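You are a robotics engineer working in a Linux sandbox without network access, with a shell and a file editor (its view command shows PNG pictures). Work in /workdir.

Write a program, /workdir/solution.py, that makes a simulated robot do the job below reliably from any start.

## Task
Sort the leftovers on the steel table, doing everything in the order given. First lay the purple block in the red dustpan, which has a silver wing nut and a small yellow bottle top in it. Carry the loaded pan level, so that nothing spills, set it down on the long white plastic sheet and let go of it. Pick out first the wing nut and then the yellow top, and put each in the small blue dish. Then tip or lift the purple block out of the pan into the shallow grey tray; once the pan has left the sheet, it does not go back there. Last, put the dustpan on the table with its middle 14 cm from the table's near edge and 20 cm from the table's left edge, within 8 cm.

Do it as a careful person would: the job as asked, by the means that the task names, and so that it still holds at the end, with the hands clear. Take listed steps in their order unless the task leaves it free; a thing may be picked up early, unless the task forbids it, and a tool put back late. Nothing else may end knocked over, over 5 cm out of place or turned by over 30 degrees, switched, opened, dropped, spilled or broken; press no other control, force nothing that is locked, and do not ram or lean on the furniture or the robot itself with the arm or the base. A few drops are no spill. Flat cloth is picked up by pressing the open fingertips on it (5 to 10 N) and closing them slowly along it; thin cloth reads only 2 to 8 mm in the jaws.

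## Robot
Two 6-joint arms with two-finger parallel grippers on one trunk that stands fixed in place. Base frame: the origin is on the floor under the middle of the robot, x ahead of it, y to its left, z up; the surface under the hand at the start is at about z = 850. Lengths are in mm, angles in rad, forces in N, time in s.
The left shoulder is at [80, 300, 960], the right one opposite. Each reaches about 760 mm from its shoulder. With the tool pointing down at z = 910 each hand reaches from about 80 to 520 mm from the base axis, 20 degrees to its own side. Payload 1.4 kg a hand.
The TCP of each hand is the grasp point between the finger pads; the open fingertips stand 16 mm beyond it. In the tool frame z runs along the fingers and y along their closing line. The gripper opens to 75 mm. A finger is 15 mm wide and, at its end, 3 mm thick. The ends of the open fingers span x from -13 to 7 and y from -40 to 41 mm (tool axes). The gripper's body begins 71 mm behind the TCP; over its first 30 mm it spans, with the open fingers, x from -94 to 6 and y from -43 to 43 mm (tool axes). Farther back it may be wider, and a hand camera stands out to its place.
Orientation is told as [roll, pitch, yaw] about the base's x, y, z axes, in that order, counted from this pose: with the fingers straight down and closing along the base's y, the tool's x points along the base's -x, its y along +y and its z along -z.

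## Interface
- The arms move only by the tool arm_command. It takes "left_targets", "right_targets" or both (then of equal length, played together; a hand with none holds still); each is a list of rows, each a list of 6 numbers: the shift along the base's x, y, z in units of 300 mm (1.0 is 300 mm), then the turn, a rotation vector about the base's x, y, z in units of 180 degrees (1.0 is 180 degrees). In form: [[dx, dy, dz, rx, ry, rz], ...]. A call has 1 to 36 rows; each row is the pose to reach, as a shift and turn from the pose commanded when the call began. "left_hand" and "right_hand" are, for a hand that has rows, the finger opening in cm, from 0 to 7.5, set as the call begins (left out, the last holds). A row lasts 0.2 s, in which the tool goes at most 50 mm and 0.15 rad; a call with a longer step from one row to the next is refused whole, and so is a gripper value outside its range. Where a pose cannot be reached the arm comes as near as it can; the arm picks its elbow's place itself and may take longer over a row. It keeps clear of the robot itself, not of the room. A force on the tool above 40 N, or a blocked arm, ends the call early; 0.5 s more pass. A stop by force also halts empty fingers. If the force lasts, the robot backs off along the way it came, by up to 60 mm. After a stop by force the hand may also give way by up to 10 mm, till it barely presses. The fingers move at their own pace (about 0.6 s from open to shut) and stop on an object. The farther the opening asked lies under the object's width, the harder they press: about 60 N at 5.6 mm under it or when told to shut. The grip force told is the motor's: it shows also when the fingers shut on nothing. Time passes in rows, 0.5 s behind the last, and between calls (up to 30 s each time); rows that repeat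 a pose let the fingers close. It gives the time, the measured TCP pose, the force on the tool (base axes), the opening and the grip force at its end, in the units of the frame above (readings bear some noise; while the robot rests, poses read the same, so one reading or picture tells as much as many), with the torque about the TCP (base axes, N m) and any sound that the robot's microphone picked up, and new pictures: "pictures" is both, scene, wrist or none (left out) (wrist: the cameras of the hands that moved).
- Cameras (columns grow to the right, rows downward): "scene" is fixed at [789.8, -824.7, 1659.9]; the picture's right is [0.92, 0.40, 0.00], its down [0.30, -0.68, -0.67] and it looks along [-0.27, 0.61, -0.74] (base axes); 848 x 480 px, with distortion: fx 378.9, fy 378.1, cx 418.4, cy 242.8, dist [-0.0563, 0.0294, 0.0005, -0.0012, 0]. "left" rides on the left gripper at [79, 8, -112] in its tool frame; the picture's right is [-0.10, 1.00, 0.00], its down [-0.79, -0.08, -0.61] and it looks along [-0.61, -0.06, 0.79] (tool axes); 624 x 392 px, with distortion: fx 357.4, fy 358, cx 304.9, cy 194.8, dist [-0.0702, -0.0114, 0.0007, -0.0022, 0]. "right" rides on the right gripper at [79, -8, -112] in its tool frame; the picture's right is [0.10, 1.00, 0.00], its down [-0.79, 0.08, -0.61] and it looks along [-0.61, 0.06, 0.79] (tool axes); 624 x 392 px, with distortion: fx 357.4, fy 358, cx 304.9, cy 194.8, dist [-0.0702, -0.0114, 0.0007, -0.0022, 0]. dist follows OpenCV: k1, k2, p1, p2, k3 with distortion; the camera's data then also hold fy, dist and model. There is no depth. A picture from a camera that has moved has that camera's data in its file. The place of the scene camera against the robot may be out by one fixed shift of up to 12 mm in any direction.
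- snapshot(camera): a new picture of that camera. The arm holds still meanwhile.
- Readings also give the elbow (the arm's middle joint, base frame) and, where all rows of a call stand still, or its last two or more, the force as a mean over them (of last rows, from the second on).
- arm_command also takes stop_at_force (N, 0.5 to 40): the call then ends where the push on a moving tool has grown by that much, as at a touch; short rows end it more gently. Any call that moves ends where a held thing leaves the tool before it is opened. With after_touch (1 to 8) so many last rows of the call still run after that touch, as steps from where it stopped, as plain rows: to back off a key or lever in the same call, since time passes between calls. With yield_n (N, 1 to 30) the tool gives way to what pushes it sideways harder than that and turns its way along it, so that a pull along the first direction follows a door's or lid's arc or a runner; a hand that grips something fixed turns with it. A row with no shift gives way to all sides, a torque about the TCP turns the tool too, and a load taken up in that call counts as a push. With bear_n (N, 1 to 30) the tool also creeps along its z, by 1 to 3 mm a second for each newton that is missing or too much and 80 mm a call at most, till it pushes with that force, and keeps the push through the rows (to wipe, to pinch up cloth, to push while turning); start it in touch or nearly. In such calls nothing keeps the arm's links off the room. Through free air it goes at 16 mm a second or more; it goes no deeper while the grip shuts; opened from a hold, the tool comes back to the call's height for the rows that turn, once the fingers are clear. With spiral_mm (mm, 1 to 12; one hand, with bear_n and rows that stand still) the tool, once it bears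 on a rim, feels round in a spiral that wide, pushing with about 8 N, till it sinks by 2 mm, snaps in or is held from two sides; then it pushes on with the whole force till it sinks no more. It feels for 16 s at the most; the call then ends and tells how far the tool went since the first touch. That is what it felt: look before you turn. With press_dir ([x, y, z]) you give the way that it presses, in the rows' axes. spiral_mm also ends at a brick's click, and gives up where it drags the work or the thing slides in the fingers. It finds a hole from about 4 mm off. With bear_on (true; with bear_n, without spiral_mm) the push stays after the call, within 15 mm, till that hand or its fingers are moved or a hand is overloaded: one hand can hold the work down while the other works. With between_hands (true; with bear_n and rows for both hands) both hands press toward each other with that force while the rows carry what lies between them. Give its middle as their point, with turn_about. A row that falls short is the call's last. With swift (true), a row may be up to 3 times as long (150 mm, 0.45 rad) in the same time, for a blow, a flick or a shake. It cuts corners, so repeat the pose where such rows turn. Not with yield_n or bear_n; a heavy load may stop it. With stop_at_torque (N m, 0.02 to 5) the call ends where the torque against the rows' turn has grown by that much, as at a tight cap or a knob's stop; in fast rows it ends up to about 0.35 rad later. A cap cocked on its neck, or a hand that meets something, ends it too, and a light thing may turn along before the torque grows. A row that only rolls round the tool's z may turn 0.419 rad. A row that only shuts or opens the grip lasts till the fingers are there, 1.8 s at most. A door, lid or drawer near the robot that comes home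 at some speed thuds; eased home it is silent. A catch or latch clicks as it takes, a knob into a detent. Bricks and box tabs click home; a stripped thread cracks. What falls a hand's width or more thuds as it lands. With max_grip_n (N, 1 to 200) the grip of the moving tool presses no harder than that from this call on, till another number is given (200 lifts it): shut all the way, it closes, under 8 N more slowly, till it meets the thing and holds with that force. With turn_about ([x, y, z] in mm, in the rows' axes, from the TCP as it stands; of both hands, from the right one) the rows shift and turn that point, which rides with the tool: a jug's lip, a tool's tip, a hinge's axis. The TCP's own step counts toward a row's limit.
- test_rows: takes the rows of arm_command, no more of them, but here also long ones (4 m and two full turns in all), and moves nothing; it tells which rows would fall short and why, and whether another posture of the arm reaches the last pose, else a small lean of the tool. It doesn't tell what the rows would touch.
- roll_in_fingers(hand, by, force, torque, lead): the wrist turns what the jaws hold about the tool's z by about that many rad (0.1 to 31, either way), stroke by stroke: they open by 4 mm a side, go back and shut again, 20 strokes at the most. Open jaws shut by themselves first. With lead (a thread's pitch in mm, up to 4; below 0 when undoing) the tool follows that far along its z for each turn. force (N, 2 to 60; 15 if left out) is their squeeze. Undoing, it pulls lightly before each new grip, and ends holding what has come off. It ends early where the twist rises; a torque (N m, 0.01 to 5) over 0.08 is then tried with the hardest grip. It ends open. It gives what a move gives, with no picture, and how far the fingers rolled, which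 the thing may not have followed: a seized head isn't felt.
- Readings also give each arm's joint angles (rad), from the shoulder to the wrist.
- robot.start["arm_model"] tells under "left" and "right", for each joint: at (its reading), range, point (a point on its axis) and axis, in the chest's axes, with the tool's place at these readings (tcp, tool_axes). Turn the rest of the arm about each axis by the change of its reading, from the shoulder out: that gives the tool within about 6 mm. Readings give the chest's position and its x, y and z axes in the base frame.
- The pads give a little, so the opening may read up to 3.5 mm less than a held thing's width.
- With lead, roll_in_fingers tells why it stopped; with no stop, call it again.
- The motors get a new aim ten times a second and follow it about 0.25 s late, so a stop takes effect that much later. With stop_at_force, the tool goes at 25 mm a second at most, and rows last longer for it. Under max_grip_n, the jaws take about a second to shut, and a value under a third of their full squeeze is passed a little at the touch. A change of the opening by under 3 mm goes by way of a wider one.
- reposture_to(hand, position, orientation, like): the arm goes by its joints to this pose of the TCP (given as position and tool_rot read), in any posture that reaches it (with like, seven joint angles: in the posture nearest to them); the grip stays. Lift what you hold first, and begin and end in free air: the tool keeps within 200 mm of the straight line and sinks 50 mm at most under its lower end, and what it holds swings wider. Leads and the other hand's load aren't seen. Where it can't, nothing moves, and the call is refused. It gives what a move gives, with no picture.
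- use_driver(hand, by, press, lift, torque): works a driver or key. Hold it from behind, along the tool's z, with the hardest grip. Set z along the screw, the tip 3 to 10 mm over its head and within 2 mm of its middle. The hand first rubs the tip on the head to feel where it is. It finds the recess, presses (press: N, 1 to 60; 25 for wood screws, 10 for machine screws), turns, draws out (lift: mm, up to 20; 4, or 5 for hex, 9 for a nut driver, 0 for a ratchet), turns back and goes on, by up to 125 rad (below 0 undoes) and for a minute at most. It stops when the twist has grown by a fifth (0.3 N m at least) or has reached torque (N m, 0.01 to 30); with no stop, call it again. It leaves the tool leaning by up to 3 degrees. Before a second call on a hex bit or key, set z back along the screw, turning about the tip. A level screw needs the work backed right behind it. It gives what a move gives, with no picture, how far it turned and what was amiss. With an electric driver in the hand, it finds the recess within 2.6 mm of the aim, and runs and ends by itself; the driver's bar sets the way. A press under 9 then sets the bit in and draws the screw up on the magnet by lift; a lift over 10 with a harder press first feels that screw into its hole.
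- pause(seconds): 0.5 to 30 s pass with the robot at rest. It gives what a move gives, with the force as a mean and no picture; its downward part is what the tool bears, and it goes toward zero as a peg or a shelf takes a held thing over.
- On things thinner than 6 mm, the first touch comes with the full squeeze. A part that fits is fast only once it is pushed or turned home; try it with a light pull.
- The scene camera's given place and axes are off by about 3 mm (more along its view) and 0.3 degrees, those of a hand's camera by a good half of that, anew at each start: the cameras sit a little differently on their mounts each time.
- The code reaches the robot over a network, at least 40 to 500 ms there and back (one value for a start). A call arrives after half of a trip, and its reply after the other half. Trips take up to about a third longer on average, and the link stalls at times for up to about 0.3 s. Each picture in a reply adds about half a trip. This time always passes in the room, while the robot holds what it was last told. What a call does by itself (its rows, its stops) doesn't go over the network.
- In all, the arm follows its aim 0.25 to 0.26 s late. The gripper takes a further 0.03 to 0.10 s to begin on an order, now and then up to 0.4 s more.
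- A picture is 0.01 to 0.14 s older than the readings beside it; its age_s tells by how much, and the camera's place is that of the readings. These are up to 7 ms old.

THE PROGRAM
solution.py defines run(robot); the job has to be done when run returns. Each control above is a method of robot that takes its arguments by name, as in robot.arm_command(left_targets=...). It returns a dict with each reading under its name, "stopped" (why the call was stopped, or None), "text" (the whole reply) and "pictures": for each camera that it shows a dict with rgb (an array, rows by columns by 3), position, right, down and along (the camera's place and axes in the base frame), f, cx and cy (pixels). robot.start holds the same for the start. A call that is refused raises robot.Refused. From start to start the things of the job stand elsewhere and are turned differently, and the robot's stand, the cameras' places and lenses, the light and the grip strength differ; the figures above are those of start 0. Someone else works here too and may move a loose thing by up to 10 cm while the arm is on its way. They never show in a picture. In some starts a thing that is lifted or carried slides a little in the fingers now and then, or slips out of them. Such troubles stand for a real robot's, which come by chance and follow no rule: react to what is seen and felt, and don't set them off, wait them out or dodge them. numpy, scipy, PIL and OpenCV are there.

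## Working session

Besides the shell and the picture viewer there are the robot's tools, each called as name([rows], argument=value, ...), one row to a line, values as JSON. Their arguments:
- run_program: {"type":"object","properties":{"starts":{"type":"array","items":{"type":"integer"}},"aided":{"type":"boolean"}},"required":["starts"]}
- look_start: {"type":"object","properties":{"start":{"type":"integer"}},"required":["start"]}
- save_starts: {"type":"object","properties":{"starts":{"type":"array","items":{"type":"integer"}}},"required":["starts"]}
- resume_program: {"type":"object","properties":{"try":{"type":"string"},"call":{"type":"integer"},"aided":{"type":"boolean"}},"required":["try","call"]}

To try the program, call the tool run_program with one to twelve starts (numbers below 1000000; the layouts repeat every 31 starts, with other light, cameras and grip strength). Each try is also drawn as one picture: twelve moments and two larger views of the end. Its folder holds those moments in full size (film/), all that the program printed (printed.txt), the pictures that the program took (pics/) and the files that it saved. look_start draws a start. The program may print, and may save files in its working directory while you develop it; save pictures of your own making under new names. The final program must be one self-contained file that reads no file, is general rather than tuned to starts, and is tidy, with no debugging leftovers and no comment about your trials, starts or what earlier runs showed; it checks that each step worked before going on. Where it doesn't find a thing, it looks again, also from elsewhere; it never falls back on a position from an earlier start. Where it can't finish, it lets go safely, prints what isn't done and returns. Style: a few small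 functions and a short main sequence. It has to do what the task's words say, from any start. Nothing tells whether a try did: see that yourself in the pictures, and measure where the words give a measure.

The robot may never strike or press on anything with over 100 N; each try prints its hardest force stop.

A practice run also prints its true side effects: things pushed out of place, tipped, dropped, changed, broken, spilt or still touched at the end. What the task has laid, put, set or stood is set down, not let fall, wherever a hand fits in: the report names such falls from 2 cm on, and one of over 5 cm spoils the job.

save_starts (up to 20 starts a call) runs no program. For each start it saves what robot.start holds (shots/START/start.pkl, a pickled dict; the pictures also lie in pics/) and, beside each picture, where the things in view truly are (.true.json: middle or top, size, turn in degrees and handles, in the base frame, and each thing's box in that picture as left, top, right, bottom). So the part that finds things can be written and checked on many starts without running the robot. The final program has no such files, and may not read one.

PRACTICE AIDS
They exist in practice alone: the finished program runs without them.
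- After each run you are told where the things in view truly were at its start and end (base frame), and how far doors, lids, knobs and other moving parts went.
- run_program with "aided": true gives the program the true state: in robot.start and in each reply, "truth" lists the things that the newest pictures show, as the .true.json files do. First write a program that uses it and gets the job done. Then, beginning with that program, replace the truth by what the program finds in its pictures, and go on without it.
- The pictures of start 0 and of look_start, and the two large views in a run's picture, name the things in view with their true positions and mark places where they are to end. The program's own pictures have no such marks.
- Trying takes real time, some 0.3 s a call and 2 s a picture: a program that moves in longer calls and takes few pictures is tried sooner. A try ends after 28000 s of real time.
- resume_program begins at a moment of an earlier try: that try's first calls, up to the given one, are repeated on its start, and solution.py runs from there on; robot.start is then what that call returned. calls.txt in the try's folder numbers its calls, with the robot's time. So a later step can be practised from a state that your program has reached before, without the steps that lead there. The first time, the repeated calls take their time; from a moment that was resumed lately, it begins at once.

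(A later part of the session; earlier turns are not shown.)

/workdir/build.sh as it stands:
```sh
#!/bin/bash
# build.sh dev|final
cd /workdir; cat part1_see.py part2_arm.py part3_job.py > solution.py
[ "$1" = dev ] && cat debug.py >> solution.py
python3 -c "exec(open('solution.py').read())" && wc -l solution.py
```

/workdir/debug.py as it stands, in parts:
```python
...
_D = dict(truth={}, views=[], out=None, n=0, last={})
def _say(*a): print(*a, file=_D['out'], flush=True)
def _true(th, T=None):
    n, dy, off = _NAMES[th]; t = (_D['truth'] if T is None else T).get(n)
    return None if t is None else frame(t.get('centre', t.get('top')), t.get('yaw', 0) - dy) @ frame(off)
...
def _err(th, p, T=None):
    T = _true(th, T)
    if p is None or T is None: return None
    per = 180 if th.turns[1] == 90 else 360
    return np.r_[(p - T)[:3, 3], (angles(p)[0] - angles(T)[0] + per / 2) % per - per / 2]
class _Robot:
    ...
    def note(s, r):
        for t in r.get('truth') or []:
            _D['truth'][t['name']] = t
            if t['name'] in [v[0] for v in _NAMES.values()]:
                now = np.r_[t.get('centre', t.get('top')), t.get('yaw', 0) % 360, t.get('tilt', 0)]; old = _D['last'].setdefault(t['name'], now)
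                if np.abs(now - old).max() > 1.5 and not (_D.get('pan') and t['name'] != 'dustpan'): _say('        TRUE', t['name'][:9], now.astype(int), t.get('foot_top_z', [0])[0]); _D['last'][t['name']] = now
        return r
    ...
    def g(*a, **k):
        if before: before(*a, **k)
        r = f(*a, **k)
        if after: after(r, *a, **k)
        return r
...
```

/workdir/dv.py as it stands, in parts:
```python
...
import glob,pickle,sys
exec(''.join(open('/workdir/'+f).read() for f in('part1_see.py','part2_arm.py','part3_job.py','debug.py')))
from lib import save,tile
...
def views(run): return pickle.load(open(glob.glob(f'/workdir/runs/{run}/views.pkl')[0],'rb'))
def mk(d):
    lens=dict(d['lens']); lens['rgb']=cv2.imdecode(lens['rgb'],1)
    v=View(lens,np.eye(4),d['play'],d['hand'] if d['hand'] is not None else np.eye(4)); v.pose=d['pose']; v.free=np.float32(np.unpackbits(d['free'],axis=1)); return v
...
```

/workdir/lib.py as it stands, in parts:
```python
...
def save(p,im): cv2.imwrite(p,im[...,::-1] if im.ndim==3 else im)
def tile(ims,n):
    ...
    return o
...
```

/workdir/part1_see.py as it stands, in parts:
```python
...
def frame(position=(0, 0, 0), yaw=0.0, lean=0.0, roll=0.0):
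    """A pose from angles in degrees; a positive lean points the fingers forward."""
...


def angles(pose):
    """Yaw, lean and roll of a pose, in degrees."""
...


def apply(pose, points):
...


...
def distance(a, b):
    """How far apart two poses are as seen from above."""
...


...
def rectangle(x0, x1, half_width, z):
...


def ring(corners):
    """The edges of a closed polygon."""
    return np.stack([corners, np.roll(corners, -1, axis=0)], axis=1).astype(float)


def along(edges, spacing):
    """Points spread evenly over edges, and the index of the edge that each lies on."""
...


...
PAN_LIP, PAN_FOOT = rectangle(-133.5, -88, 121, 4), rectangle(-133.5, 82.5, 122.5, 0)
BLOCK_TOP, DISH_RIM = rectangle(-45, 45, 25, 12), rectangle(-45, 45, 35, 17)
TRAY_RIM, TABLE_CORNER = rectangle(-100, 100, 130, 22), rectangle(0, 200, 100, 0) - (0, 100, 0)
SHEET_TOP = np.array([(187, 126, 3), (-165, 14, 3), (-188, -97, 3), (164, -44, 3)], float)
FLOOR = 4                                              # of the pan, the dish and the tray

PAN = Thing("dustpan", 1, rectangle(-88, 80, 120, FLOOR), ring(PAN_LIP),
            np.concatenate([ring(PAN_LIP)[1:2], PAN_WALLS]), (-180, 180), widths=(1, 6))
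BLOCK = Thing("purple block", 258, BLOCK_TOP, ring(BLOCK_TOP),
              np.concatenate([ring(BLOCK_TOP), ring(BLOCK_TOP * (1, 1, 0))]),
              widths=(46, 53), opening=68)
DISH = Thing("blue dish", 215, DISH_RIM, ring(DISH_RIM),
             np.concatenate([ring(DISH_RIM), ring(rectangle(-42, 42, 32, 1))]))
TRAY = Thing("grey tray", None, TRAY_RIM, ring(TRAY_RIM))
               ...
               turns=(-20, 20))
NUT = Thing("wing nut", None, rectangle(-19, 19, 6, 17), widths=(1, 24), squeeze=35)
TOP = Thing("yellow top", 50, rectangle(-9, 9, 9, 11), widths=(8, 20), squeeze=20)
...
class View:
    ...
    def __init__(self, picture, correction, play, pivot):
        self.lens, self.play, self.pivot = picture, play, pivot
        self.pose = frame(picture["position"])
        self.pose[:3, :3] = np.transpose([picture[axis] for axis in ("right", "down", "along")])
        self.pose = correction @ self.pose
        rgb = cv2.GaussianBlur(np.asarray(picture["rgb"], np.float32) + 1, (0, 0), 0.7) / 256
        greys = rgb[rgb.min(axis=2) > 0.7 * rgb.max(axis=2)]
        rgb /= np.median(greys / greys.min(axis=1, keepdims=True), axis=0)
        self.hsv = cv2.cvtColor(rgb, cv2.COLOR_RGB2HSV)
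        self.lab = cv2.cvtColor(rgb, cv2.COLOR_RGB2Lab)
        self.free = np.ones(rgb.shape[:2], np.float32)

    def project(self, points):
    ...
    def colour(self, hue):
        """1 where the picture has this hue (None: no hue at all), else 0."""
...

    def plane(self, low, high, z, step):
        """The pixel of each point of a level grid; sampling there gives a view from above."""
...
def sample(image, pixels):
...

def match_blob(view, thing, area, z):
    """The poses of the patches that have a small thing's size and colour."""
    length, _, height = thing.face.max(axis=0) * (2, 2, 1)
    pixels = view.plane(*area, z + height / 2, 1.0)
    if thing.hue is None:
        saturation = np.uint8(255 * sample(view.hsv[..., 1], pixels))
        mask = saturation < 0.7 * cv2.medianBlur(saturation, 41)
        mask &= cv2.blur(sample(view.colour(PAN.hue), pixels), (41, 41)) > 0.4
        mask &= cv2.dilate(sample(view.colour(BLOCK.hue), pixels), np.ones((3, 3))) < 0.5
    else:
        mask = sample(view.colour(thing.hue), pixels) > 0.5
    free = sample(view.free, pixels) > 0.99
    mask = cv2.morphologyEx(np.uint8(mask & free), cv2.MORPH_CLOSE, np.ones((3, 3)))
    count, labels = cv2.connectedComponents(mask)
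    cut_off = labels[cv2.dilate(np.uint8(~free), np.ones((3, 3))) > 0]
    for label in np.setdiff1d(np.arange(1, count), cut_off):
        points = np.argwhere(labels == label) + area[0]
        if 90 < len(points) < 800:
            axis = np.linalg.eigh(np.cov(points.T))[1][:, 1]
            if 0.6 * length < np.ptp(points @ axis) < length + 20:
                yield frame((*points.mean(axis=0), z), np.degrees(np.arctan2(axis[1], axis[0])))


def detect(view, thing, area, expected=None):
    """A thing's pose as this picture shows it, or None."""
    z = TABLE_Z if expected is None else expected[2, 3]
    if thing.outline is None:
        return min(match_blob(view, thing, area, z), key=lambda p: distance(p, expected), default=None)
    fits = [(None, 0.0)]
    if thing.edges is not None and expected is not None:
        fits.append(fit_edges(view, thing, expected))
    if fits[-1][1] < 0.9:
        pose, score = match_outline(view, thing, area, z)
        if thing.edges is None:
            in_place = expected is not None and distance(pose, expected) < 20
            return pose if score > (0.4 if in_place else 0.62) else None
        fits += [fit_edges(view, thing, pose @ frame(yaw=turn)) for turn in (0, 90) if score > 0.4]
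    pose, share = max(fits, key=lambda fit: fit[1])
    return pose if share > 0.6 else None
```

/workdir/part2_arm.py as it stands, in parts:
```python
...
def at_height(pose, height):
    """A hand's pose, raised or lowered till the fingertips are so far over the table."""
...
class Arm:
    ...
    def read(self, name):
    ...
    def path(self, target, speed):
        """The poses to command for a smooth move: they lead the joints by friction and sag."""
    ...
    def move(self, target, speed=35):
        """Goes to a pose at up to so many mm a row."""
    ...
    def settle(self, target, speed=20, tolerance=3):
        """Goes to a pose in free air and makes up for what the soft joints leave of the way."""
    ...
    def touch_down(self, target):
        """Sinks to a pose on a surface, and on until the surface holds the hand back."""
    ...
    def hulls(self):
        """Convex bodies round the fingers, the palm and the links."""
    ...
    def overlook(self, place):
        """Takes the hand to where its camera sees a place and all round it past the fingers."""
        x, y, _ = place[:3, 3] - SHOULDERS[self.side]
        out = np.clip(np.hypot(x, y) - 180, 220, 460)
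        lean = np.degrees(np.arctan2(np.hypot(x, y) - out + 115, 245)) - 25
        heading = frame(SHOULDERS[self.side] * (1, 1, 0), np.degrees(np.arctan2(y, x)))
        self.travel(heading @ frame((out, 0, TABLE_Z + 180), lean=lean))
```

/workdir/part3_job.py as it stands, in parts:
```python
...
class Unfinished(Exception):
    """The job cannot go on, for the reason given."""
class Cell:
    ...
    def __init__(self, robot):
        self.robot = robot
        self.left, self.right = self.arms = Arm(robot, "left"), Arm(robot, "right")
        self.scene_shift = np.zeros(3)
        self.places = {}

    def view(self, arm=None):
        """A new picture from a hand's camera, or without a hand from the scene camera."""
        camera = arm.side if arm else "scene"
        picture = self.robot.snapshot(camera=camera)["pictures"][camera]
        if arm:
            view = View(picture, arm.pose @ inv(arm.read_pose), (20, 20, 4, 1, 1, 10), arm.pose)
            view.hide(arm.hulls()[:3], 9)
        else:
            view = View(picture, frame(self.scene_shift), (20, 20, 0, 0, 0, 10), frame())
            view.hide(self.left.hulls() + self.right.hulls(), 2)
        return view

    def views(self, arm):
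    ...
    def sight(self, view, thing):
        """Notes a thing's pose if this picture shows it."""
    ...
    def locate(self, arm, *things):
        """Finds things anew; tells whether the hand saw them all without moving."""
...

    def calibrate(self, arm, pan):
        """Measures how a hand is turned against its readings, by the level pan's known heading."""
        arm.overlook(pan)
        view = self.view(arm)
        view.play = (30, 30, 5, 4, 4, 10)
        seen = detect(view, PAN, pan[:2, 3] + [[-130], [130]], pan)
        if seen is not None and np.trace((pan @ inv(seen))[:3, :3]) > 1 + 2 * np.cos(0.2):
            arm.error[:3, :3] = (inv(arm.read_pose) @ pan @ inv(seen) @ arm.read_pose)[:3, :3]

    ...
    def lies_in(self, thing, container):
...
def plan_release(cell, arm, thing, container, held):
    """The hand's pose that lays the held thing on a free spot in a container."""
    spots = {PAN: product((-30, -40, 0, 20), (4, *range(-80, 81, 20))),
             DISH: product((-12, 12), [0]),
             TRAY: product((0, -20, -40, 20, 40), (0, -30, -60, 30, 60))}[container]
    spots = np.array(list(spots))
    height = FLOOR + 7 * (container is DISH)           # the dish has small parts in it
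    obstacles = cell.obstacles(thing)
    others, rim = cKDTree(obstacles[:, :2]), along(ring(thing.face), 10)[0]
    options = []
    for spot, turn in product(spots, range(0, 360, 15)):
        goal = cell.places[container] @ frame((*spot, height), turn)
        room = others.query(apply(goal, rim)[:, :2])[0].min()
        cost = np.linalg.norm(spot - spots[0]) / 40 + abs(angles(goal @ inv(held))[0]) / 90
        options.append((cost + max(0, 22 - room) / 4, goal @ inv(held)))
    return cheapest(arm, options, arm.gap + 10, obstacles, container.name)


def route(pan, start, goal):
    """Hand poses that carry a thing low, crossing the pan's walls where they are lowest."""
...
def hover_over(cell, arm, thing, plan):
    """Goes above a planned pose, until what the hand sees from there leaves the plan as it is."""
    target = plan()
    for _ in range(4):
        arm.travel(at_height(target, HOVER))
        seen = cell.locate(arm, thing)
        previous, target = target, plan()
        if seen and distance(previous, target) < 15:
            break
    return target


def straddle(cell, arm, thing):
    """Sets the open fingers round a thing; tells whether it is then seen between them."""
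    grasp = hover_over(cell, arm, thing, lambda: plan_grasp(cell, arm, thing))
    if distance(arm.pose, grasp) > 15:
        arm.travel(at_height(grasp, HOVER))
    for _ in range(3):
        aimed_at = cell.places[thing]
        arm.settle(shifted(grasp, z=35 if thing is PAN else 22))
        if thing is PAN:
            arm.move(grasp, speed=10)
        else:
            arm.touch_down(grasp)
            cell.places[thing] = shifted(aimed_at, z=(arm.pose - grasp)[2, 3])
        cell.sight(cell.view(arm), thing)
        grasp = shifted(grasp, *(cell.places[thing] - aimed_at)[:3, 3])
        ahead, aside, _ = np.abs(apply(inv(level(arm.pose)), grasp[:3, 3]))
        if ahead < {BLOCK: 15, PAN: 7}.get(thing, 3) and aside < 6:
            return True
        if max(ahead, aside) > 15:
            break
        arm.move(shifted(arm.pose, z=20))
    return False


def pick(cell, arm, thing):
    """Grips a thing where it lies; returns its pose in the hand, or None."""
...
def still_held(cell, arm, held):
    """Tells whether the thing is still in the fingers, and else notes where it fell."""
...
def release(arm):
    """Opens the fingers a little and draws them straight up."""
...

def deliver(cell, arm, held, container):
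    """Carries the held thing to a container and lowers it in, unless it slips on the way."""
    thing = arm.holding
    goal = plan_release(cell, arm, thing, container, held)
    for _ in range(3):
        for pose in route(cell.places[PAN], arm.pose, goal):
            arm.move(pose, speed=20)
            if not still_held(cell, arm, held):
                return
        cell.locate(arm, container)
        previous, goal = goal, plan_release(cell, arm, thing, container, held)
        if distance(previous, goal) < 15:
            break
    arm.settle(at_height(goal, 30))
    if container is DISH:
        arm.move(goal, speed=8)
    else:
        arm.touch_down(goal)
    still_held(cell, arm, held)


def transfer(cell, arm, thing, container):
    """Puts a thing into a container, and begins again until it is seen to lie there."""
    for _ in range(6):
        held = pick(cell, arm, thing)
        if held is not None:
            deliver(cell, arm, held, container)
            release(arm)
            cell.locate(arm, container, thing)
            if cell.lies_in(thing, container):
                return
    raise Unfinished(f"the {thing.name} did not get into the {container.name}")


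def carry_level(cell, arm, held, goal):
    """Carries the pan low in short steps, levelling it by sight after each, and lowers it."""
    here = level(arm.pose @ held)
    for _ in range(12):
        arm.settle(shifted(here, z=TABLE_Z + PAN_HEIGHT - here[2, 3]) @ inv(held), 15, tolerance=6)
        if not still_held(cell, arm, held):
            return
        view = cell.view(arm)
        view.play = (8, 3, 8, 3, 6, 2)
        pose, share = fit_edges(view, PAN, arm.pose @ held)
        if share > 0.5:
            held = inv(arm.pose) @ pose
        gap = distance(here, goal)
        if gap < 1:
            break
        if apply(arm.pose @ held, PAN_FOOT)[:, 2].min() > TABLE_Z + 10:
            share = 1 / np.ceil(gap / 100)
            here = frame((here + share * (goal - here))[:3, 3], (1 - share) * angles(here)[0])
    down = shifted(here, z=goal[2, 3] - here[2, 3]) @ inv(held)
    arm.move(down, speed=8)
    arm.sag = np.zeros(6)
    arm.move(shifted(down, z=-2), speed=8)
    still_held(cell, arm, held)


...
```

View /tmp/a.png

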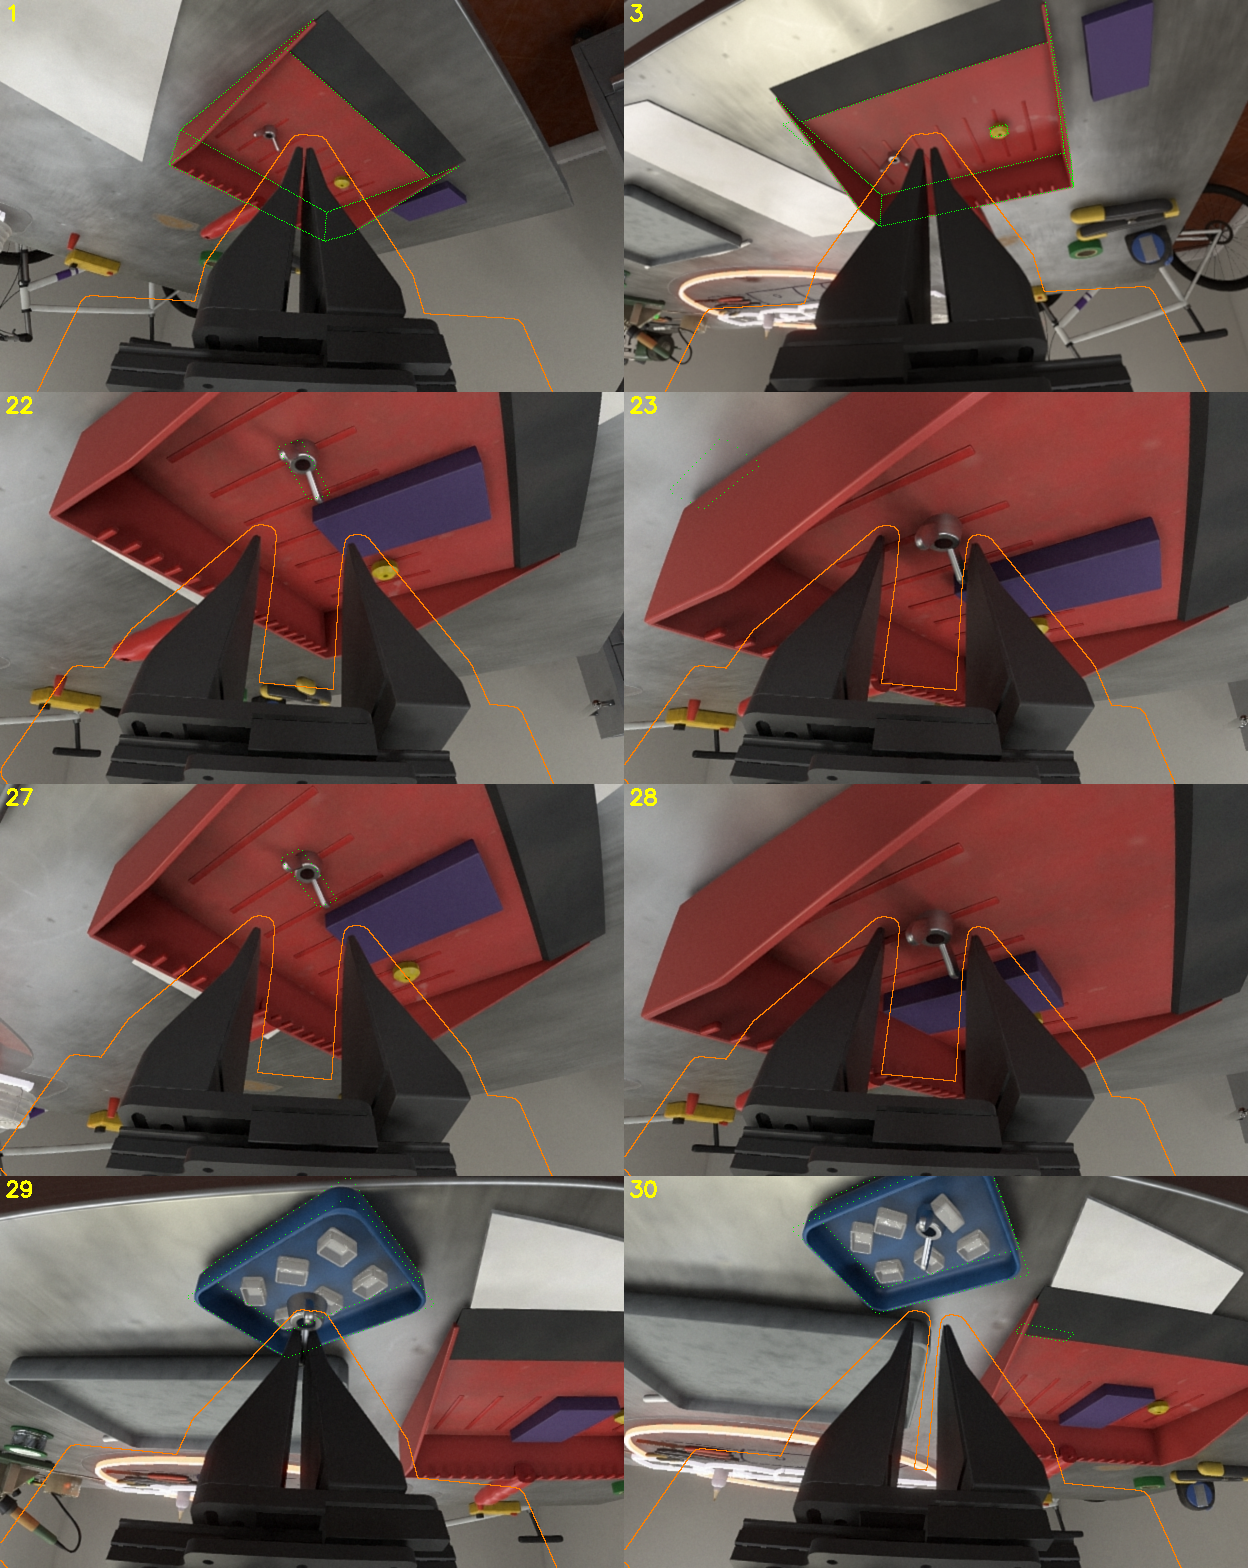

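```bash
cd /workdir
cat > /tmp/t5.py <<'E'
import sys; sys.path.insert(0,'/workdir')
from dv import *
from dv import _err,_true
ims=[]
for r in('012_start5','013_start2','013_start3'):
  for i,d in enumerate(views(r)):
    T=_true(NUT,d['truth']); dist=np.linalg.norm(T[:3,3]-d['pose'][:3,3])
    if dist>260: continue
    v=mk(d); u=v.project(apply(T,(0,0,10)))
    if not(20<u[0]<600 and 20<u[1]<370) or v.free[int(u[1]),int(u[0])]==0: continue
    k=dist/357*2.6; im=cv2.warpAffine(v.lens['rgb'],np.array([[k,0,90-k*u[0]],[0,k,80-k*u[1]]]),(180,160),flags=cv2.INTER_CUBIC)[::-1,::-1].copy(); cv2.putText(im,f'{r[-1]}:{i}',(2,12),0,.45,(255,255,0)); ims.append(im)
print(len(ims)); save('/tmp/a.png',tile(ims[:35],7))
E
python3 /tmp/t5.py
```

```text
23
```

View /tmp/a.png

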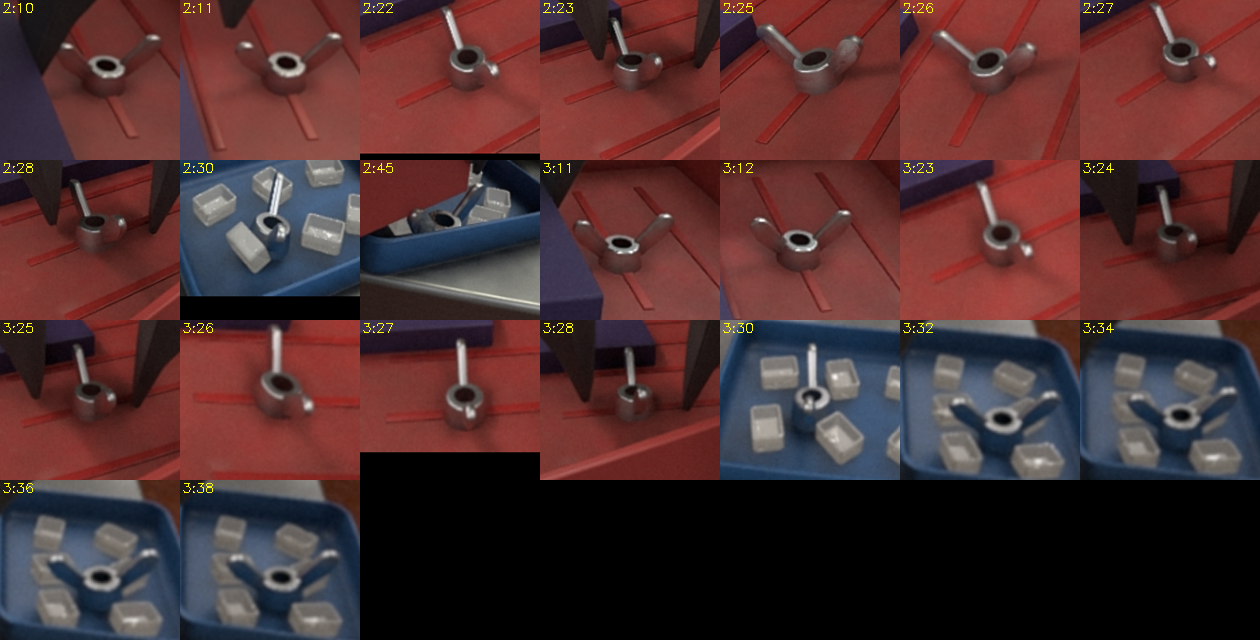

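```bash
cd /workdir; python3 - <<'E'
s=open('part1_see.py').read()
a=s.index('def match_blob('); b=s.index('def detect(')
s=s[:a]+'''def match_nut(view, area, z):
    """The upright wing nut's pose and score: a dark bore in a bright ring, between bright wings."""
    pixels = view.plane(*area, z + WING_EDGES[0, 0, 2], 0.5)
    white = sample(view.white, pixels)
    around = np.round(9 * np.exp(2j * np.pi * np.arange(12) / 12))
    rim = np.sort([np.roll(white, (int(o.real), int(o.imag)), (0, 1)) for o in around], axis=0)[1]
    free = cv2.erode(np.floor(sample(view.free, pixels)), np.ones((15, 15)), borderValue=0)
    _, bore, _, (col, row) = cv2.minMaxLoc(cv2.GaussianBlur(rim - white, (0, 0), 1.5) * free)
    poses = [frame((*(area[0] + (row / 2, col / 2)), z), yaw) for yaw in range(0, 180, 3)]
    lines = along(WING_EDGES, 1)[0] + np.array([[(0, 0, 0)], [(0, 4, 0)], [(0, -4, 0)], [(0, 0, 4)]])
    shades = [sample(view.white, view.project(apply(pose, lines))) for pose in poses]
    wings = [(shade[0] - shade[1:].mean(axis=0)).mean() for shade in shades]
    return poses[np.argmax(wings)], bore, max(wings)


def match_blob(view, thing, area, z):
    """The poses of the patches that have a small thing's size and colour."""
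    length, _, height = thing.face.max(axis=0) * (2, 2, 1)
    pixels = view.plane(*area, z + height / 2, 1.0)
    if thing.hue is None:
        mask = sample(view.hsv[..., 1], pixels) < 0.7 * np.median(view.hsv[view.colour(PAN.hue) > 0, 1])
        mask &= cv2.dilate(sample(view.colour(BLOCK.hue), pixels), np.ones((5, 5))) < 0.5
    else:
        mask = sample(view.colour(thing.hue), pixels) > 0.5
    free = sample(view.free, pixels) > 0.99
    mask = cv2.morphologyEx(np.uint8(mask & free), cv2.MORPH_CLOSE, np.ones((3, 3)))
    count, labels = cv2.connectedComponents(mask)
    cut_off = labels[cv2.dilate(np.uint8(~free), np.ones((3, 3)), borderValue=1) > 0]
    for label in np.setdiff1d(np.arange(1, count), cut_off):
        points = np.argwhere(labels == label) + area[0]
        if 90 < len(points) < 800:
            spreads, axes = np.linalg.eigh(np.cov(points.T))
            if spreads[0] > 5 and 0.6 * length < np.ptp(points @ axes[:, 1]) < length + 20:
                yield frame((*points.mean(axis=0), z), np.degrees(np.arctan2(*axes[::-1, 1])))


'''+s[b:]
s=s.replace("        self.free = np.ones(","        self.white = np.log(rgb.min(axis=2) + 0.05)\n        self.free = np.ones(")
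s=s.replace("FLOOR = 4 ","WING_EDGES = np.array([[(6, 0, 9), (17, 0, 18)], [(-6, 0, 9), (-17, 0, 18)]], float)\nFLOOR = 4 ")
open('part1_see.py','w').write(s)
E
cat > /tmp/t4.py <<'E'
import sys; sys.path.insert(0,'/workdir')
from dv import *
from dv import _err,_true
F=[]
for r in sys.argv[1:]:
  for i,d in enumerate(views(r)):
    v=mk(d); T=_true(NUT,d['truth']); A=T[:2,3]+[[-130],[130]]
    p,b,w=match_nut(v,A,T[2,3]); e=_err(NUT,p,d['truth'])[[0,1,3]]; dist=np.linalg.norm(T[:3,3]-d['pose'][:3,3])
    B=[_err(NUT,p,d['truth'])[[0,1,3]].round().astype(int).tolist() for p in match_blob(v,NUT,A,T[2,3])]
    if np.hypot(*e[:2])<25: print(r[-1],i,d['cam'][0],round(dist),e.round().astype(int),round(b,2),round(float(w),2),B or '')
    else:
        F.append((round(b,2),round(float(w),2),r[-1],i))
        if B: print('      ',r[-1],i,d['cam'][0],B)
print(sorted(F)[::-1][:15])
E
python3 /tmp/t4.py 012_start5 013_start2 013_start3 2>&1 | grep -v Warn
```

```text
5 0 s 1557 [  2   8 -24] 0.08 0.06 [[2, 31, -8]]
5 2 l 532 [ 6  6 87] 0.36 0.25 
       5 3 s [[4, 11, -8]]
5 4 l 529 [ 6 -4 48] 0.14 0.29 
       5 6 s [[4, 11, -8]]
5 7 l 369 [10 -6  9] 0.83 0.21 
5 8 l 340 [ 10 -10   9] 0.25 0.33 
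5 9 l 284 [ 3  1 69] 1.41 0.39 [[6, -2, 29]]
5 10 l 326 [ 6  0 66] 1.23 0.36 [[7, -6, 31]]
5 11 l 305 [-18  11  57] 0.1 0.15 
5 13 l 323 [ 4 -2 63] 1.28 0.37 [[5, -7, 31]]
5 16 l 326 [ 4 -2 63] 1.17 0.37 [[7, -5, 29]]
       5 18 l [[70, 26, -81]]
5 20 l 283 [ 4  0 60] 1.26 0.39 
5 22 s 1570 [  4 -10  45] 0.09 0.03 [[4, 15, -7]]
5 27 l 371 [10  3 50] 1.3 0.41 [[12, -2, 27]]
5 28 s 1370 [ 2 -2  2] 0.21 0.33 [[1, 4, -5]]
       5 29 r [[32, 3, -38]]
5 30 r 501 [ 7  2 -7] 0.34 0.21 [[7, 5, -35]]
       2 0 s [[-16, -14, -11]]
       2 1 r [[22, 45, -25]]
2 4 l 511 [ 5  0 75] 0.22 0.19 
2 5 s 1065 [  0  -6 -33] 0.31 0.12 [[0, -11, -10]]
       2 6 r [[-8, -21, -27]]
2 7 s 1065 [  0  -6 -33] 0.28 0.12 [[0, -11, -10]]
2 10 l 205 [  8 -10  57] 1.48 0.47 
2 11 l 220 [  8 -10  69] 1.44 0.6 [[11, -15, 29]]
2 12 l 278 [ 10 -10  60] 1.08 0.3 [[8, 14, 55]]
2 14 r 611 [ -8 -24  -3] 0.32 0.36 [[-7, -20, -23]]
2 21 r 369 [ 10   4 -68] 0.98 0.34 [[11, 8, -37]]
2 22 r 181 [12  6  1] 0.65 0.57 [[14, 14, -10]]
2 23 r 143 [ 8 12 -2] 0.39 0.52 
2 24 r 182 [ 9  2 -8] 0.73 0.38 
2 25 r 144 [11  6 -5] 0.46 0.4 [[13, 10, -19]]
2 26 r 197 [ 8  4 -8] 0.78 0.35 [[10, 5, -13]]
2 27 r 192 [12  8  1] 0.74 0.41 [[14, 13, -7]]
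2 28 r 146 [ 9 10 -2] 0.37 0.5 
2 29 r 143 [-4  4 -5] 0.42 0.36 
2 30 r 180 [  8   0 -19] 1.03 0.17 
2 34 r 345 [ 3 -7  2] 1.12 0.19 
2 45 r 152 [13  2 39] 0.74 0.26 
       2 46 s [[39, -26, 82]]
       2 48 s [[38, -27, 83]]
       2 50 s [[38, -27, 84]]
       2 52 s [[38, -26, 81]]
       2 54 s [[37, -28, 83]]
       2 56 s [[36, -29, 83]]
3 0 s 1091 [-7 -6  0] 0.59 0.13 [[-8, -10, -7]]
       3 1 r [[15, 27, -31]]
3 2 l 408 [-18   8  60] 0.73 0.4 
3 3 l 407 [ 3  0 60] 0.77 0.29 [[1, 1, 60]]
3 4 s 1091 [-6 -6 24] 0.58 0.07 [[-8, -10, -6]]
3 5 l 511 [ 0  3 51] 0.45 0.26 
3 6 s 1098 [ 8 -2 -3] 0.61 0.06 [[6, -6, -7]]
3 7 r 613 [ -7 -23   0] 0.13 0.27 [[-7, -19, -27]]
3 8 s 1098 [ 8 -2 -3] 0.61 0.08 [[6, -5, -7]]
3 11 l 200 [ 0  3 84] 1.45 0.41 [[1, -2, 40]]
3 12 l 212 [ 2  2 66] 1.27 0.5 [[3, -1, 34]]
3 13 l 278 [ 0  9 54] 1.25 0.32 [[0, 29, 63]]
       3 15 r [[-7, -16, -25]]
3 16 s 1097 [ 7 -2 23] 0.55 0.07 [[6, -5, -8]]
3 22 r 365 [  6   0 -65] 0.65 0.25 [[7, 3, -36]]
3 23 r 193 [6 0 1] 0.91 0.51 [[7, 6, -5]]
3 24 r 149 [4 6 1] 0.58 0.66 [[5, 13, -11]]
3 25 r 146 [4 6 1] 0.57 0.63 [[5, 13, -12]]
3 26 r 210 [8 8 1] 0.84 0.52 [[9, 14, -12]]
3 27 r 178 [6 2 1] 0.88 1.04 [[6, 8, -5]]
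3 28 r 146 [ 2  7 -8] 0.77 0.64 [[3, 13, -8]]
       3 29 r [[-33, -4, -4], [-32, 14, 0], [-32, -22, -10]]
3 30 r 188 [ 3 -2  4] 0.89 0.32 [[2, -36, -9]]
3 31 s 1385 [10  9 43] 0.21 0.2 
3 32 r 248 [-4  8 58] 1.51 0.48 
3 34 r 249 [-4  7 58] 1.37 0.45 
3 36 r 253 [-4  8 76] 1.41 0.42 
3 37 r 226 [-10  10  85] 0.15 0.49 
3 38 r 256 [-4  8 79] 1.36 0.4 
[(1.21, 0.31, '5', 18), (1.01, 0.18, '5', 19), (0.92, 0.12, '5', 23), (0.89, 0.12, '5', 26), (0.86, 0.09, '5', 24), (0.85, 0.12, '3', 17), (0.84, 0.11, '5', 21), (0.84, 0.11, '2', 18), (0.84, 0.09, '5', 25), (0.83, 0.13, '2', 19), (0.82, 0.12, '2', 16), (0.82, 0.12, '2', 15), (0.81, 0.09, '2', 17), (0.8, 0.25, '2', 8), (0.8, 0.1, '3', 20)]
```

```bash
cd /workdir; python3 - <<'E'
s=open('part1_see.py').read()
a=s.index('def match_nut('); b=s.index('def match_blob(')
s=s[:a]+'''def match_nut(view, area, z):
    """The upright wing nut's pose and score: a dark bore in a bright ring, between bright wings."""
    pixels = view.plane(*area, z + NUT_HUB, 0.5)
    white = sample(view.white, pixels)
    around = np.round(9 * np.exp(2j * np.pi * np.arange(12) / 12))
    rim = np.sort([np.roll(white, (int(o.real), int(o.imag)), (0, 1)) for o in around], axis=0)[1]
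    usable = np.floor(sample(view.free * (1 - view.colour(TOP.hue)), pixels))
    usable = cv2.erode(usable, np.ones((15, 15)), borderValue=0)
    _, bore, _, (col, row) = cv2.minMaxLoc(cv2.GaussianBlur(rim - white, (0, 0), 1.5) * usable)
    poses = [frame((*(area[0] + (row / 2, col / 2)), z), yaw) for yaw in range(0, 360, 3)]
    shades = sample(view.white, view.project([apply(pose, WING_TOP) for pose in poses]))
    shades = np.sqrt(np.maximum(shades - np.percentile(shades, 35), 0)).mean(axis=1)
    wings = shades[:60] * shades[60:]
    return poses[wings.argmax()], bore, wings.max()


'''+s[b:]
s=s.replace("WING_EDGES = np.array([[(6, 0, 9), (17, 0, 18)], [(-6, 0, 9), (-17, 0, 18)]], float)\n","NUT_HUB, WING_TOP = 9, np.linspace((10, 0, 13), (17.5, 0, 18), 8)\n")
open('part1_see.py','w').write(s)
E
sed -i 's/,B or ..)/,end=" | ")/; /if B: print/d' /tmp/t4.py; python3 /tmp/t4.py 012_start5 013_start2 013_start3 2>&1 | grep -v Warn
```

```text
5 0 s 1557 [ 2  8 15] 0.08 0.06 | 5 2 l 532 [ 6  6 84] 0.36 0.29 | 5 3 s 1571 [  2 -10  24] 0.09 0.08 | 5 4 l 529 [ 6 -4 48] 0.14 0.2 | 5 6 s 1571 [  3 -10  18] 0.1 0.06 | 5 7 l 369 [10 -6  3] 0.83 0.38 | 5 8 l 340 [ 10 -10   0] 0.25 0.44 | 5 9 l 284 [3 1 9] 1.41 0.15 | 5 10 l 326 [6 0 6] 1.23 0.14 | 5 11 l 305 [-18  11  54] 0.1 0.37 | 5 13 l 323 [ 4 -2 66] 1.28 0.12 | 5 16 l 326 [ 4 -2  9] 1.17 0.27 | 5 19 l 225 [-22  10 -66] 0.8 0.19 | 5 20 l 283 [  4   0 -45] 1.26 0.45 | 5 22 s 1570 [  4 -10  15] 0.09 0.05 | 5 27 l 371 [10  3 71] 1.3 0.14 | 5 28 s 1370 [ 2 -2 -1] 0.21 0.57 | 5 30 r 501 [ 7  2 -1] 0.34 0.27 | 2 4 l 511 [ 5  0 81] 0.22 0.15 | 2 5 s 1065 [ 0 -6  0] 0.31 0.33 | 2 7 s 1065 [ 0 -6  0] 0.28 0.32 | 2 10 l 205 [  8 -10  78] 1.48 0.29 | 2 11 l 220 [  8 -10  69] 1.44 0.22 | 2 12 l 278 [ 10 -10 -42] 1.08 0.5 | 2 14 r 611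 [ -8 -24   0] 0.32 0.54 | 2 21 r 369 [10  4 -2] 0.98 0.3 | 2 22 r 181 [12  6  1] 0.65 0.81 | 2 23 r 143 [ 8 12  1] 0.39 0.82 | 2 24 r 182 [ 9  2 -2] 0.73 0.49 | 2 25 r 144 [11  6 -5] 0.46 0.71 | 2 26 r 197 [ 8  4 -5] 0.78 0.51 | 2 27 r 192 [12  8  1] 0.74 0.61 | 2 28 r 146 [ 9 10  1] 0.37 0.7 | 2 29 r 143 [-4  4 -5] 0.42 0.41 | 2 30 r 180 [  8   0 -28] 1.03 0.33 | 2 34 r 345 [  3  -7 -25] 1.12 0.49 | 2 45 r 152 [13  2  0] 0.74 0.48 | 3 0 s 1091 [-7 -6  0] 0.59 0.32 | 3 2 l 408 [-18   8  75] 0.73 0.23 | 3 3 l 407 [ 3  0 75] 0.77 0.24 | 3 4 s 1091 [-6 -6  0] 0.58 0.24 | 3 5 l 511 [ 0  3 75] 0.45 0.21 | 3 6 s 1098 [ 8 -2  0] 0.61 0.21 | 3 7 r 613 [ -7 -23   0] 0.13 0.53 | 3 8 s 1098 [ 8 -2  0] 0.61 0.21 | 3 11 l 200 [ 0  3 81] 1.45 0.28 | 3 12 l 212 [ 2  2 81] 1.27 0.23 | 3 13 l 278 [  0   9 -36] 1.25 0.42 | 3 16 s 1097 [ 7 -2 -1] 0.55 0.21 | 3 22 r 365 [ 6  0 -2] 0.65 0.27 | 3 23 r 193 [6 0 1] 0.91 0.77 | 3 24 r 149 [4 6 1] 0.58 0.95 | 3 25 r 146 [4 6 1] 0.57 0.94 | 3 26 r 210 [8 8 1] 0.84 0.75 | 3 27 r 178 [6 2 1] 0.88 1.11 | 3 28 r 146 [2 7 1] 0.77 0.76 | 3 30 r 188 [ 3 -2 88] 0.89 0.55 | 3 31 s 1385 [ 10   9 -80] 0.21 0.36 | 3 32 r 248 [-4  8 55] 1.51 0.46 | 3 34 r 249 [-4  7 58] 1.37 0.46 | 3 36 r 253 [-4  8 58] 1.41 0.47 | 3 37 r 226 [-10  10  52] 0.15 0.74 | 3 38 r 256 [-4  8 58] 1.36 0.46 | [(0.74, 0.3, '2', 31), (0.56, 0.41, '2', 1), (0.46, 0.35, '3', 1), (0.37, 0.27, '5', 1), (0.34, 0.22, '5', 29), (0.31, 0.08, '3', 17), (0.29, 0.1, '5', 21), (0.29, 0.06, '5', 24), (0.28, 0.11, '5', 23), (0.26, 0.48, '2', 6), (0.26, 0.18, '2', 0), (0.26, 0.07, '3', 20), (0.26, 0.07, '3', 19), (0.26, 0.07, '3', 18), (0.25, 0.07, '3', 14)]
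```

```bash
cd /workdir; cat > /tmp/t6.py <<'E'
import sys; sys.path.insert(0,'/workdir')
from dv import *
from dv import _err,_true
ims=[]
for r,I in(('012_start5',(13,27)),('013_start2',(10,11,12,25)),('013_start3',(3,11,12,23))):
  V=views(r)
  for i in I:
    d=V[i]; v=mk(d); T=_true(NUT,d['truth']); p,b,w=match_nut(v,T[:2,3]+[[-30],[30]],T[2,3]); P=frame(p[:3,3],angles(T)[0])
    dist=np.linalg.norm(T[:3,3]-d['pose'][:3,3]); u=v.project(apply(P,(0,0,9))); k=dist/357*3; M=np.array([[k,0,90-k*u[0]],[0,k,60-k*u[1]]])
    W=lambda a: cv2.warpAffine(a,M,(180,160),flags=cv2.INTER_CUBIC)
    a=W(v.lens['rgb']); g=np.uint8(np.clip(255-W(v.hsv[...,1])*400,0,255))
    for q in v.project(apply(P,np.vstack([WING_TOP,WING_TOP*(-1,1,1)]))): cv2.circle(a,tuple(np.round(q*k+M[:,2]).astype(int)),0,(0,255,0),-1)
    ims+=[a[::-1,::-1],g[::-1,::-1]]
save('/tmp/a.png',tile(ims,6))
E
python3 /tmp/t6.py
```

```text
(no output)
```

View /tmp/a.png

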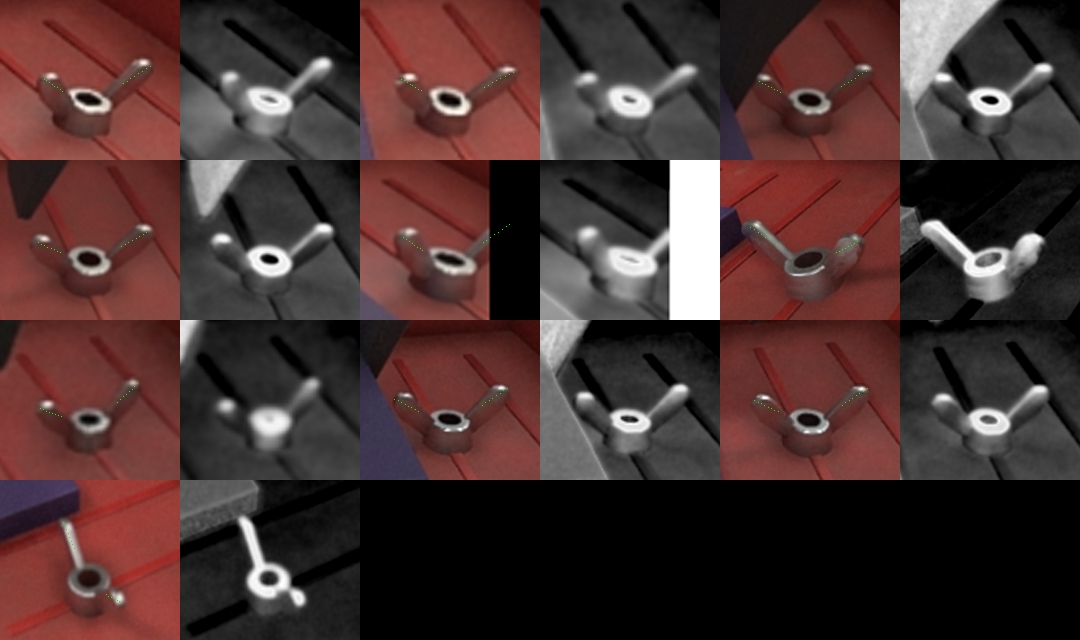

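```bash
cd /workdir; python3 - <<'E'
s=open('part1_see.py').read()
a=s.index('    shades = sample(view.white, view.project([apply'); b=s.index('def match_blob(')
s=s[:a]+'''    shine = view.white / 5 - view.hsv[..., 1]
    shine = sample(shine, view.project([apply(pose, WING_TOP) for pose in poses])).mean(axis=1)
    shine -= np.maximum(np.roll(shine, 12), np.roll(shine, -12)) / 2
    wings = (shine - shine.min()).reshape(2, -1).prod(axis=0)
    return poses[wings.argmax()], bore, wings.max() ** 0.5


'''+s[b:]
s=s.replace("np.linspace((10, 0, 13), (17.5, 0, 18), 8)","np.linspace((11, 0, 14), (16.5, 0, 18.3), 6)")
open('part1_see.py','w').write(s)
E
sed -i 's/if np.hypot(\*e\[:2\])<25: print(.*/if np.hypot(*e[:2])<25:\n        if b>.3: print(f"{r[-1]}:{i}",round(e[2]),round(float(w),2),end=" | ")/' /tmp/t4.py; python3 /tmp/t4.py 012_start5 013_start2 013_start3 2>&1 | grep -v Warn
```

```text
5:2 0 0.52 | 5:7 0 0.67 | 5:9 9 0.51 | 5:10 6 0.54 | 5:13 3 0.52 | 5:16 6 0.62 | 5:19 15 0.37 | 5:20 -24 0.66 | 5:27 59 0.43 | 5:30 2 0.48 | 2:5 0 0.47 | 2:10 -9 0.58 | 2:11 63 0.55 | 2:12 -27 0.74 | 2:14 0 0.73 | 2:21 1 0.63 | 2:22 4 1.05 | 2:23 1 0.91 | 2:24 -2 0.92 | 2:25 -2 1.02 | 2:26 -5 0.87 | 2:27 1 0.91 | 2:28 4 0.99 | 2:29 -17 0.74 | 2:30 74 0.52 | 2:34 71 0.76 | 2:45 0 0.7 | 3:0 0 0.51 | 3:2 72 0.61 | 3:3 -3 0.56 | 3:4 0 0.51 | 3:5 60 0.55 | 3:6 0 0.47 | 3:8 0 0.47 | 3:11 0 0.62 | 3:12 -3 0.58 | 3:13 -24 0.75 | 3:16 -1 0.47 | 3:22 1 0.61 | 3:23 1 1.04 | 3:24 4 1.08 | 3:25 4 1.04 | 3:26 4 0.93 | 3:27 -2 1.2 | 3:28 1 1.12 | 3:30 76 0.67 | 3:32 70 0.76 | 3:34 64 0.74 | 3:36 64 0.77 | 3:38 64 0.82 | [(0.74, 0.77, '2', 31), (0.56, 0.52, '2', 1), (0.46, 0.63, '3', 1), (0.37, 0.57, '5', 1), (0.34, 0.42, '5', 29), (0.31, 0.11, '3', 17), (0.29, 0.14, '5', 24), (0.29, 0.13, '5', 21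), (0.28, 0.14, '5', 23), (0.26, 0.7, '2', 6), (0.26, 0.42, '2', 0), (0.26, 0.11, '3', 20), (0.26, 0.11, '3', 19), (0.26, 0.09, '3', 18), (0.25, 0.1, '3', 14)]
```

```bash
cd /workdir; python3 - <<'E'
s=open('part1_see.py').read()
a=s.index('    shine -= np.maximum(np.roll'); b=s.index('def match_blob(')
s=s[:a]+'''    wings = shine.reshape(2, -1).min(axis=0) - np.percentile(shine, 25)
    return poses[wings.argmax()], bore, wings.max()


'''+s[b:]
open('part1_see.py','w').write(s)
E
python3 /tmp/t4.py 012_start5 013_start2 013_start3 2>&1 | grep -v Warn
```

```text
5:2 0 0.22 | 5:7 0 0.42 | 5:9 3 0.3 | 5:10 0 0.34 | 5:13 0 0.31 | 5:16 3 0.41 | 5:19 18 0.09 | 5:20 -9 0.3 | 5:27 -1 0.27 | 5:30 5 0.24 | 2:5 0 0.32 | 2:10 -3 0.24 | 2:11 0 0.19 | 2:12 -9 0.26 | 2:14 0 0.44 | 2:21 4 0.35 | 2:22 4 0.68 | 2:23 4 0.57 | 2:24 1 0.47 | 2:25 1 0.69 | 2:26 -2 0.46 | 2:27 4 0.58 | 2:28 4 0.57 | 2:29 -5 0.43 | 2:30 -28 0.28 | 2:34 -22 0.42 | 2:45 -3 0.58 | 3:0 0 0.32 | 3:2 -3 0.19 | 3:3 -3 0.23 | 3:4 0 0.29 | 3:5 -6 0.18 | 3:6 0 0.27 | 3:8 0 0.27 | 3:11 -6 0.25 | 3:12 -6 0.26 | 3:13 21 0.29 | 3:16 -1 0.28 | 3:22 1 0.35 | 3:23 4 0.63 | 3:24 4 0.72 | 3:25 4 0.73 | 3:26 4 0.64 | 3:27 -2 0.77 | 3:28 1 0.65 | 3:30 67 0.35 | 3:32 55 0.39 | 3:34 55 0.39 | 3:36 58 0.39 | 3:38 58 0.38 | [(0.74, 0.42, '2', 31), (0.56, 0.21, '2', 1), (0.46, 0.27, '3', 1), (0.37, 0.21, '5', 1), (0.34, 0.17, '5', 29), (0.31, 0.05, '3', 17), (0.29, 0.07, '5', 21), (0.29, 0.03, '5', 24), (0.28, 0.07, '5', 23), (0.26, 0.42, '2', 6), (0.26, 0.08, '2', 0), (0.26, 0.03, '3', 20), (0.26, 0.02, '3', 19), (0.26, 0.02, '3', 18), (0.25, 0.03, '3', 14)]
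```

```bash
cd /workdir; python3 - <<'E'
s=open('part1_see.py').read()
s=s.replace('''    if thing.outline is None:
        return min(match_blob''','''    if thing is NUT:
        pose, bore, wings = match_nut(view, area, z)
        if bore > 0.25 and bore + wings > 0.5:
            return pose
    if thing.outline is None:
        return min(match_blob''')
s=s.replace('''        if 90 < len(points) < 800:
''','''        ground = (cv2.dilate(np.uint8(labels == label), np.ones((13, 13))) > mask) & free
        if 90 < len(points) < 800 and (thing.hue or red[ground].mean() > 0.5):
''').replace('''    count, labels = cv2.connectedComponents(mask)
''','''    count, labels = cv2.connectedComponents(mask)
    red = sample(view.colour(PAN.hue), pixels)
''')
s=s.replace('''def ring(corners)''','''def octagon(half_length, half_width, z, bevel=5):
    """A rectangle with its corners cut off."""
    quarter = np.array([(half_length, half_width - bevel, z), (half_length - bevel, half_width, z)])
    half = np.vstack([quarter, quarter[::-1] * (-1, 1, 1)])
    return np.vstack([half, half * (-1, -1, 1)]).astype(float)


def ring(corners)''')
s=s.replace("rectangle(-45, 45, 35, 17)","octagon(45, 35, 17)").replace("rectangle(-42, 42, 32, 1)","octagon(42, 32, 1)")
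open('part1_see.py','w').write(s)

s=open('part2_arm.py').read()
s=s.replace("245)) - 25","245)) - 20")
open('part2_arm.py','w').write(s)

s=open('part3_job.py').read()
s=s.replace('''        self.places = {}
''','''        self.places, self.last_view = {}, None
''').replace('''self.right.hulls(), 2)
''','''self.right.hulls(), 2)
        self.last_view = view
''')
s=s.replace('''    def calibrate(''','''    def look_round(self, arm, thing):
        """Finds a thing anew, and with it the loose things near it that the same picture shows."""
        seen = self.locate(arm, thing)
        for other in (BLOCK, NUT, TOP):
            if other not in (thing, arm.holding) and distance(self.places[other], arm.pose) < 130:
                self.sight(self.last_view, other)
        return seen

    def calibrate(''')
s=s.replace("        seen = cell.locate(arm, thing)\n","        seen = cell.look_round(arm, thing)\n")
s=s.replace('''z=(arm.pose - grasp)[2, 3])
''','''z=(arm.pose - grasp)[2, 3])
            cell.sight(cell.last_view, thing)          # once more, at the height that was felt
''')
a=s.index('def deliver'); b=s.index('def carry_level')
s=s[:a]+'''def deliver(cell, arm, held, container):
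    """Carries the held thing to a container and lowers it in, unless it slips on the way."""
    thing = arm.holding
    goal = plan_release(cell, arm, thing, container, held)
    for _ in range(3):
        for pose in route(cell.places[PAN], arm.pose, goal):
            arm.move(pose, speed=25)
            if not still_held(cell, arm, held):
                return
        cell.look_round(arm, container)
        previous, goal = goal, plan_release(cell, arm, thing, container, held)
        if distance(previous, goal) < 15:
            break
    if container is DISH:
        arm.settle(at_height(goal, 27), tolerance=2)
        arm.move(goal, speed=8)
    else:
        arm.settle(at_height(goal, 30), tolerance=6)
        arm.touch_down(goal)
    still_held(cell, arm, held)


def transfer(cell, arm, thing, container):
    """Puts a thing into a container, and begins again until it is seen to lie there."""
    for _ in range(6):
        held = pick(cell, arm, thing)
        if held is not None:
            deliver(cell, arm, held, container)
            release(arm)
            cell.locate(arm, container)
            if not cell.sight(cell.last_view, thing) and not (thing is NUT and cell.lies_in(NUT, DISH)):
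                cell.locate(arm, thing)
            if cell.lies_in(thing, container):
                return
    raise Unfinished(f"the {thing.name} did not get into the {container.name}")


'''+s[b:]
s=s.replace("FLOOR + 7 * (container is DISH)","FLOOR + 9 * (container is DISH)")
s=s.replace("abs(angles(goal @ inv(held))[0]) / 90\n","abs(angles(goal @ inv(held))[0]) / 90\n        cost += abs(angles(goal @ inv(arm.pose @ held))[0]) / 120\n")
open('part3_job.py','w').write(s)
E
sed -i 's/widths=(1, 24)/widths=(5, 24)/' part1_see.py
python3 - <<'E'
s=open('/workdir/debug.py').read()
s=s.replace("            if t['name'] in [v[0]","            if t['name'] == 'silicone end cap' and t.get('tilt', 0) > 20 and not _D.get('cap'): _D['cap'] = 1; _say('        CAP TILTED', t)\n            if t['name'] in [v[0]")
open('/workdir/debug.py','w').write(s)
E
./build.sh dev
```

```text
955 solution.py
```

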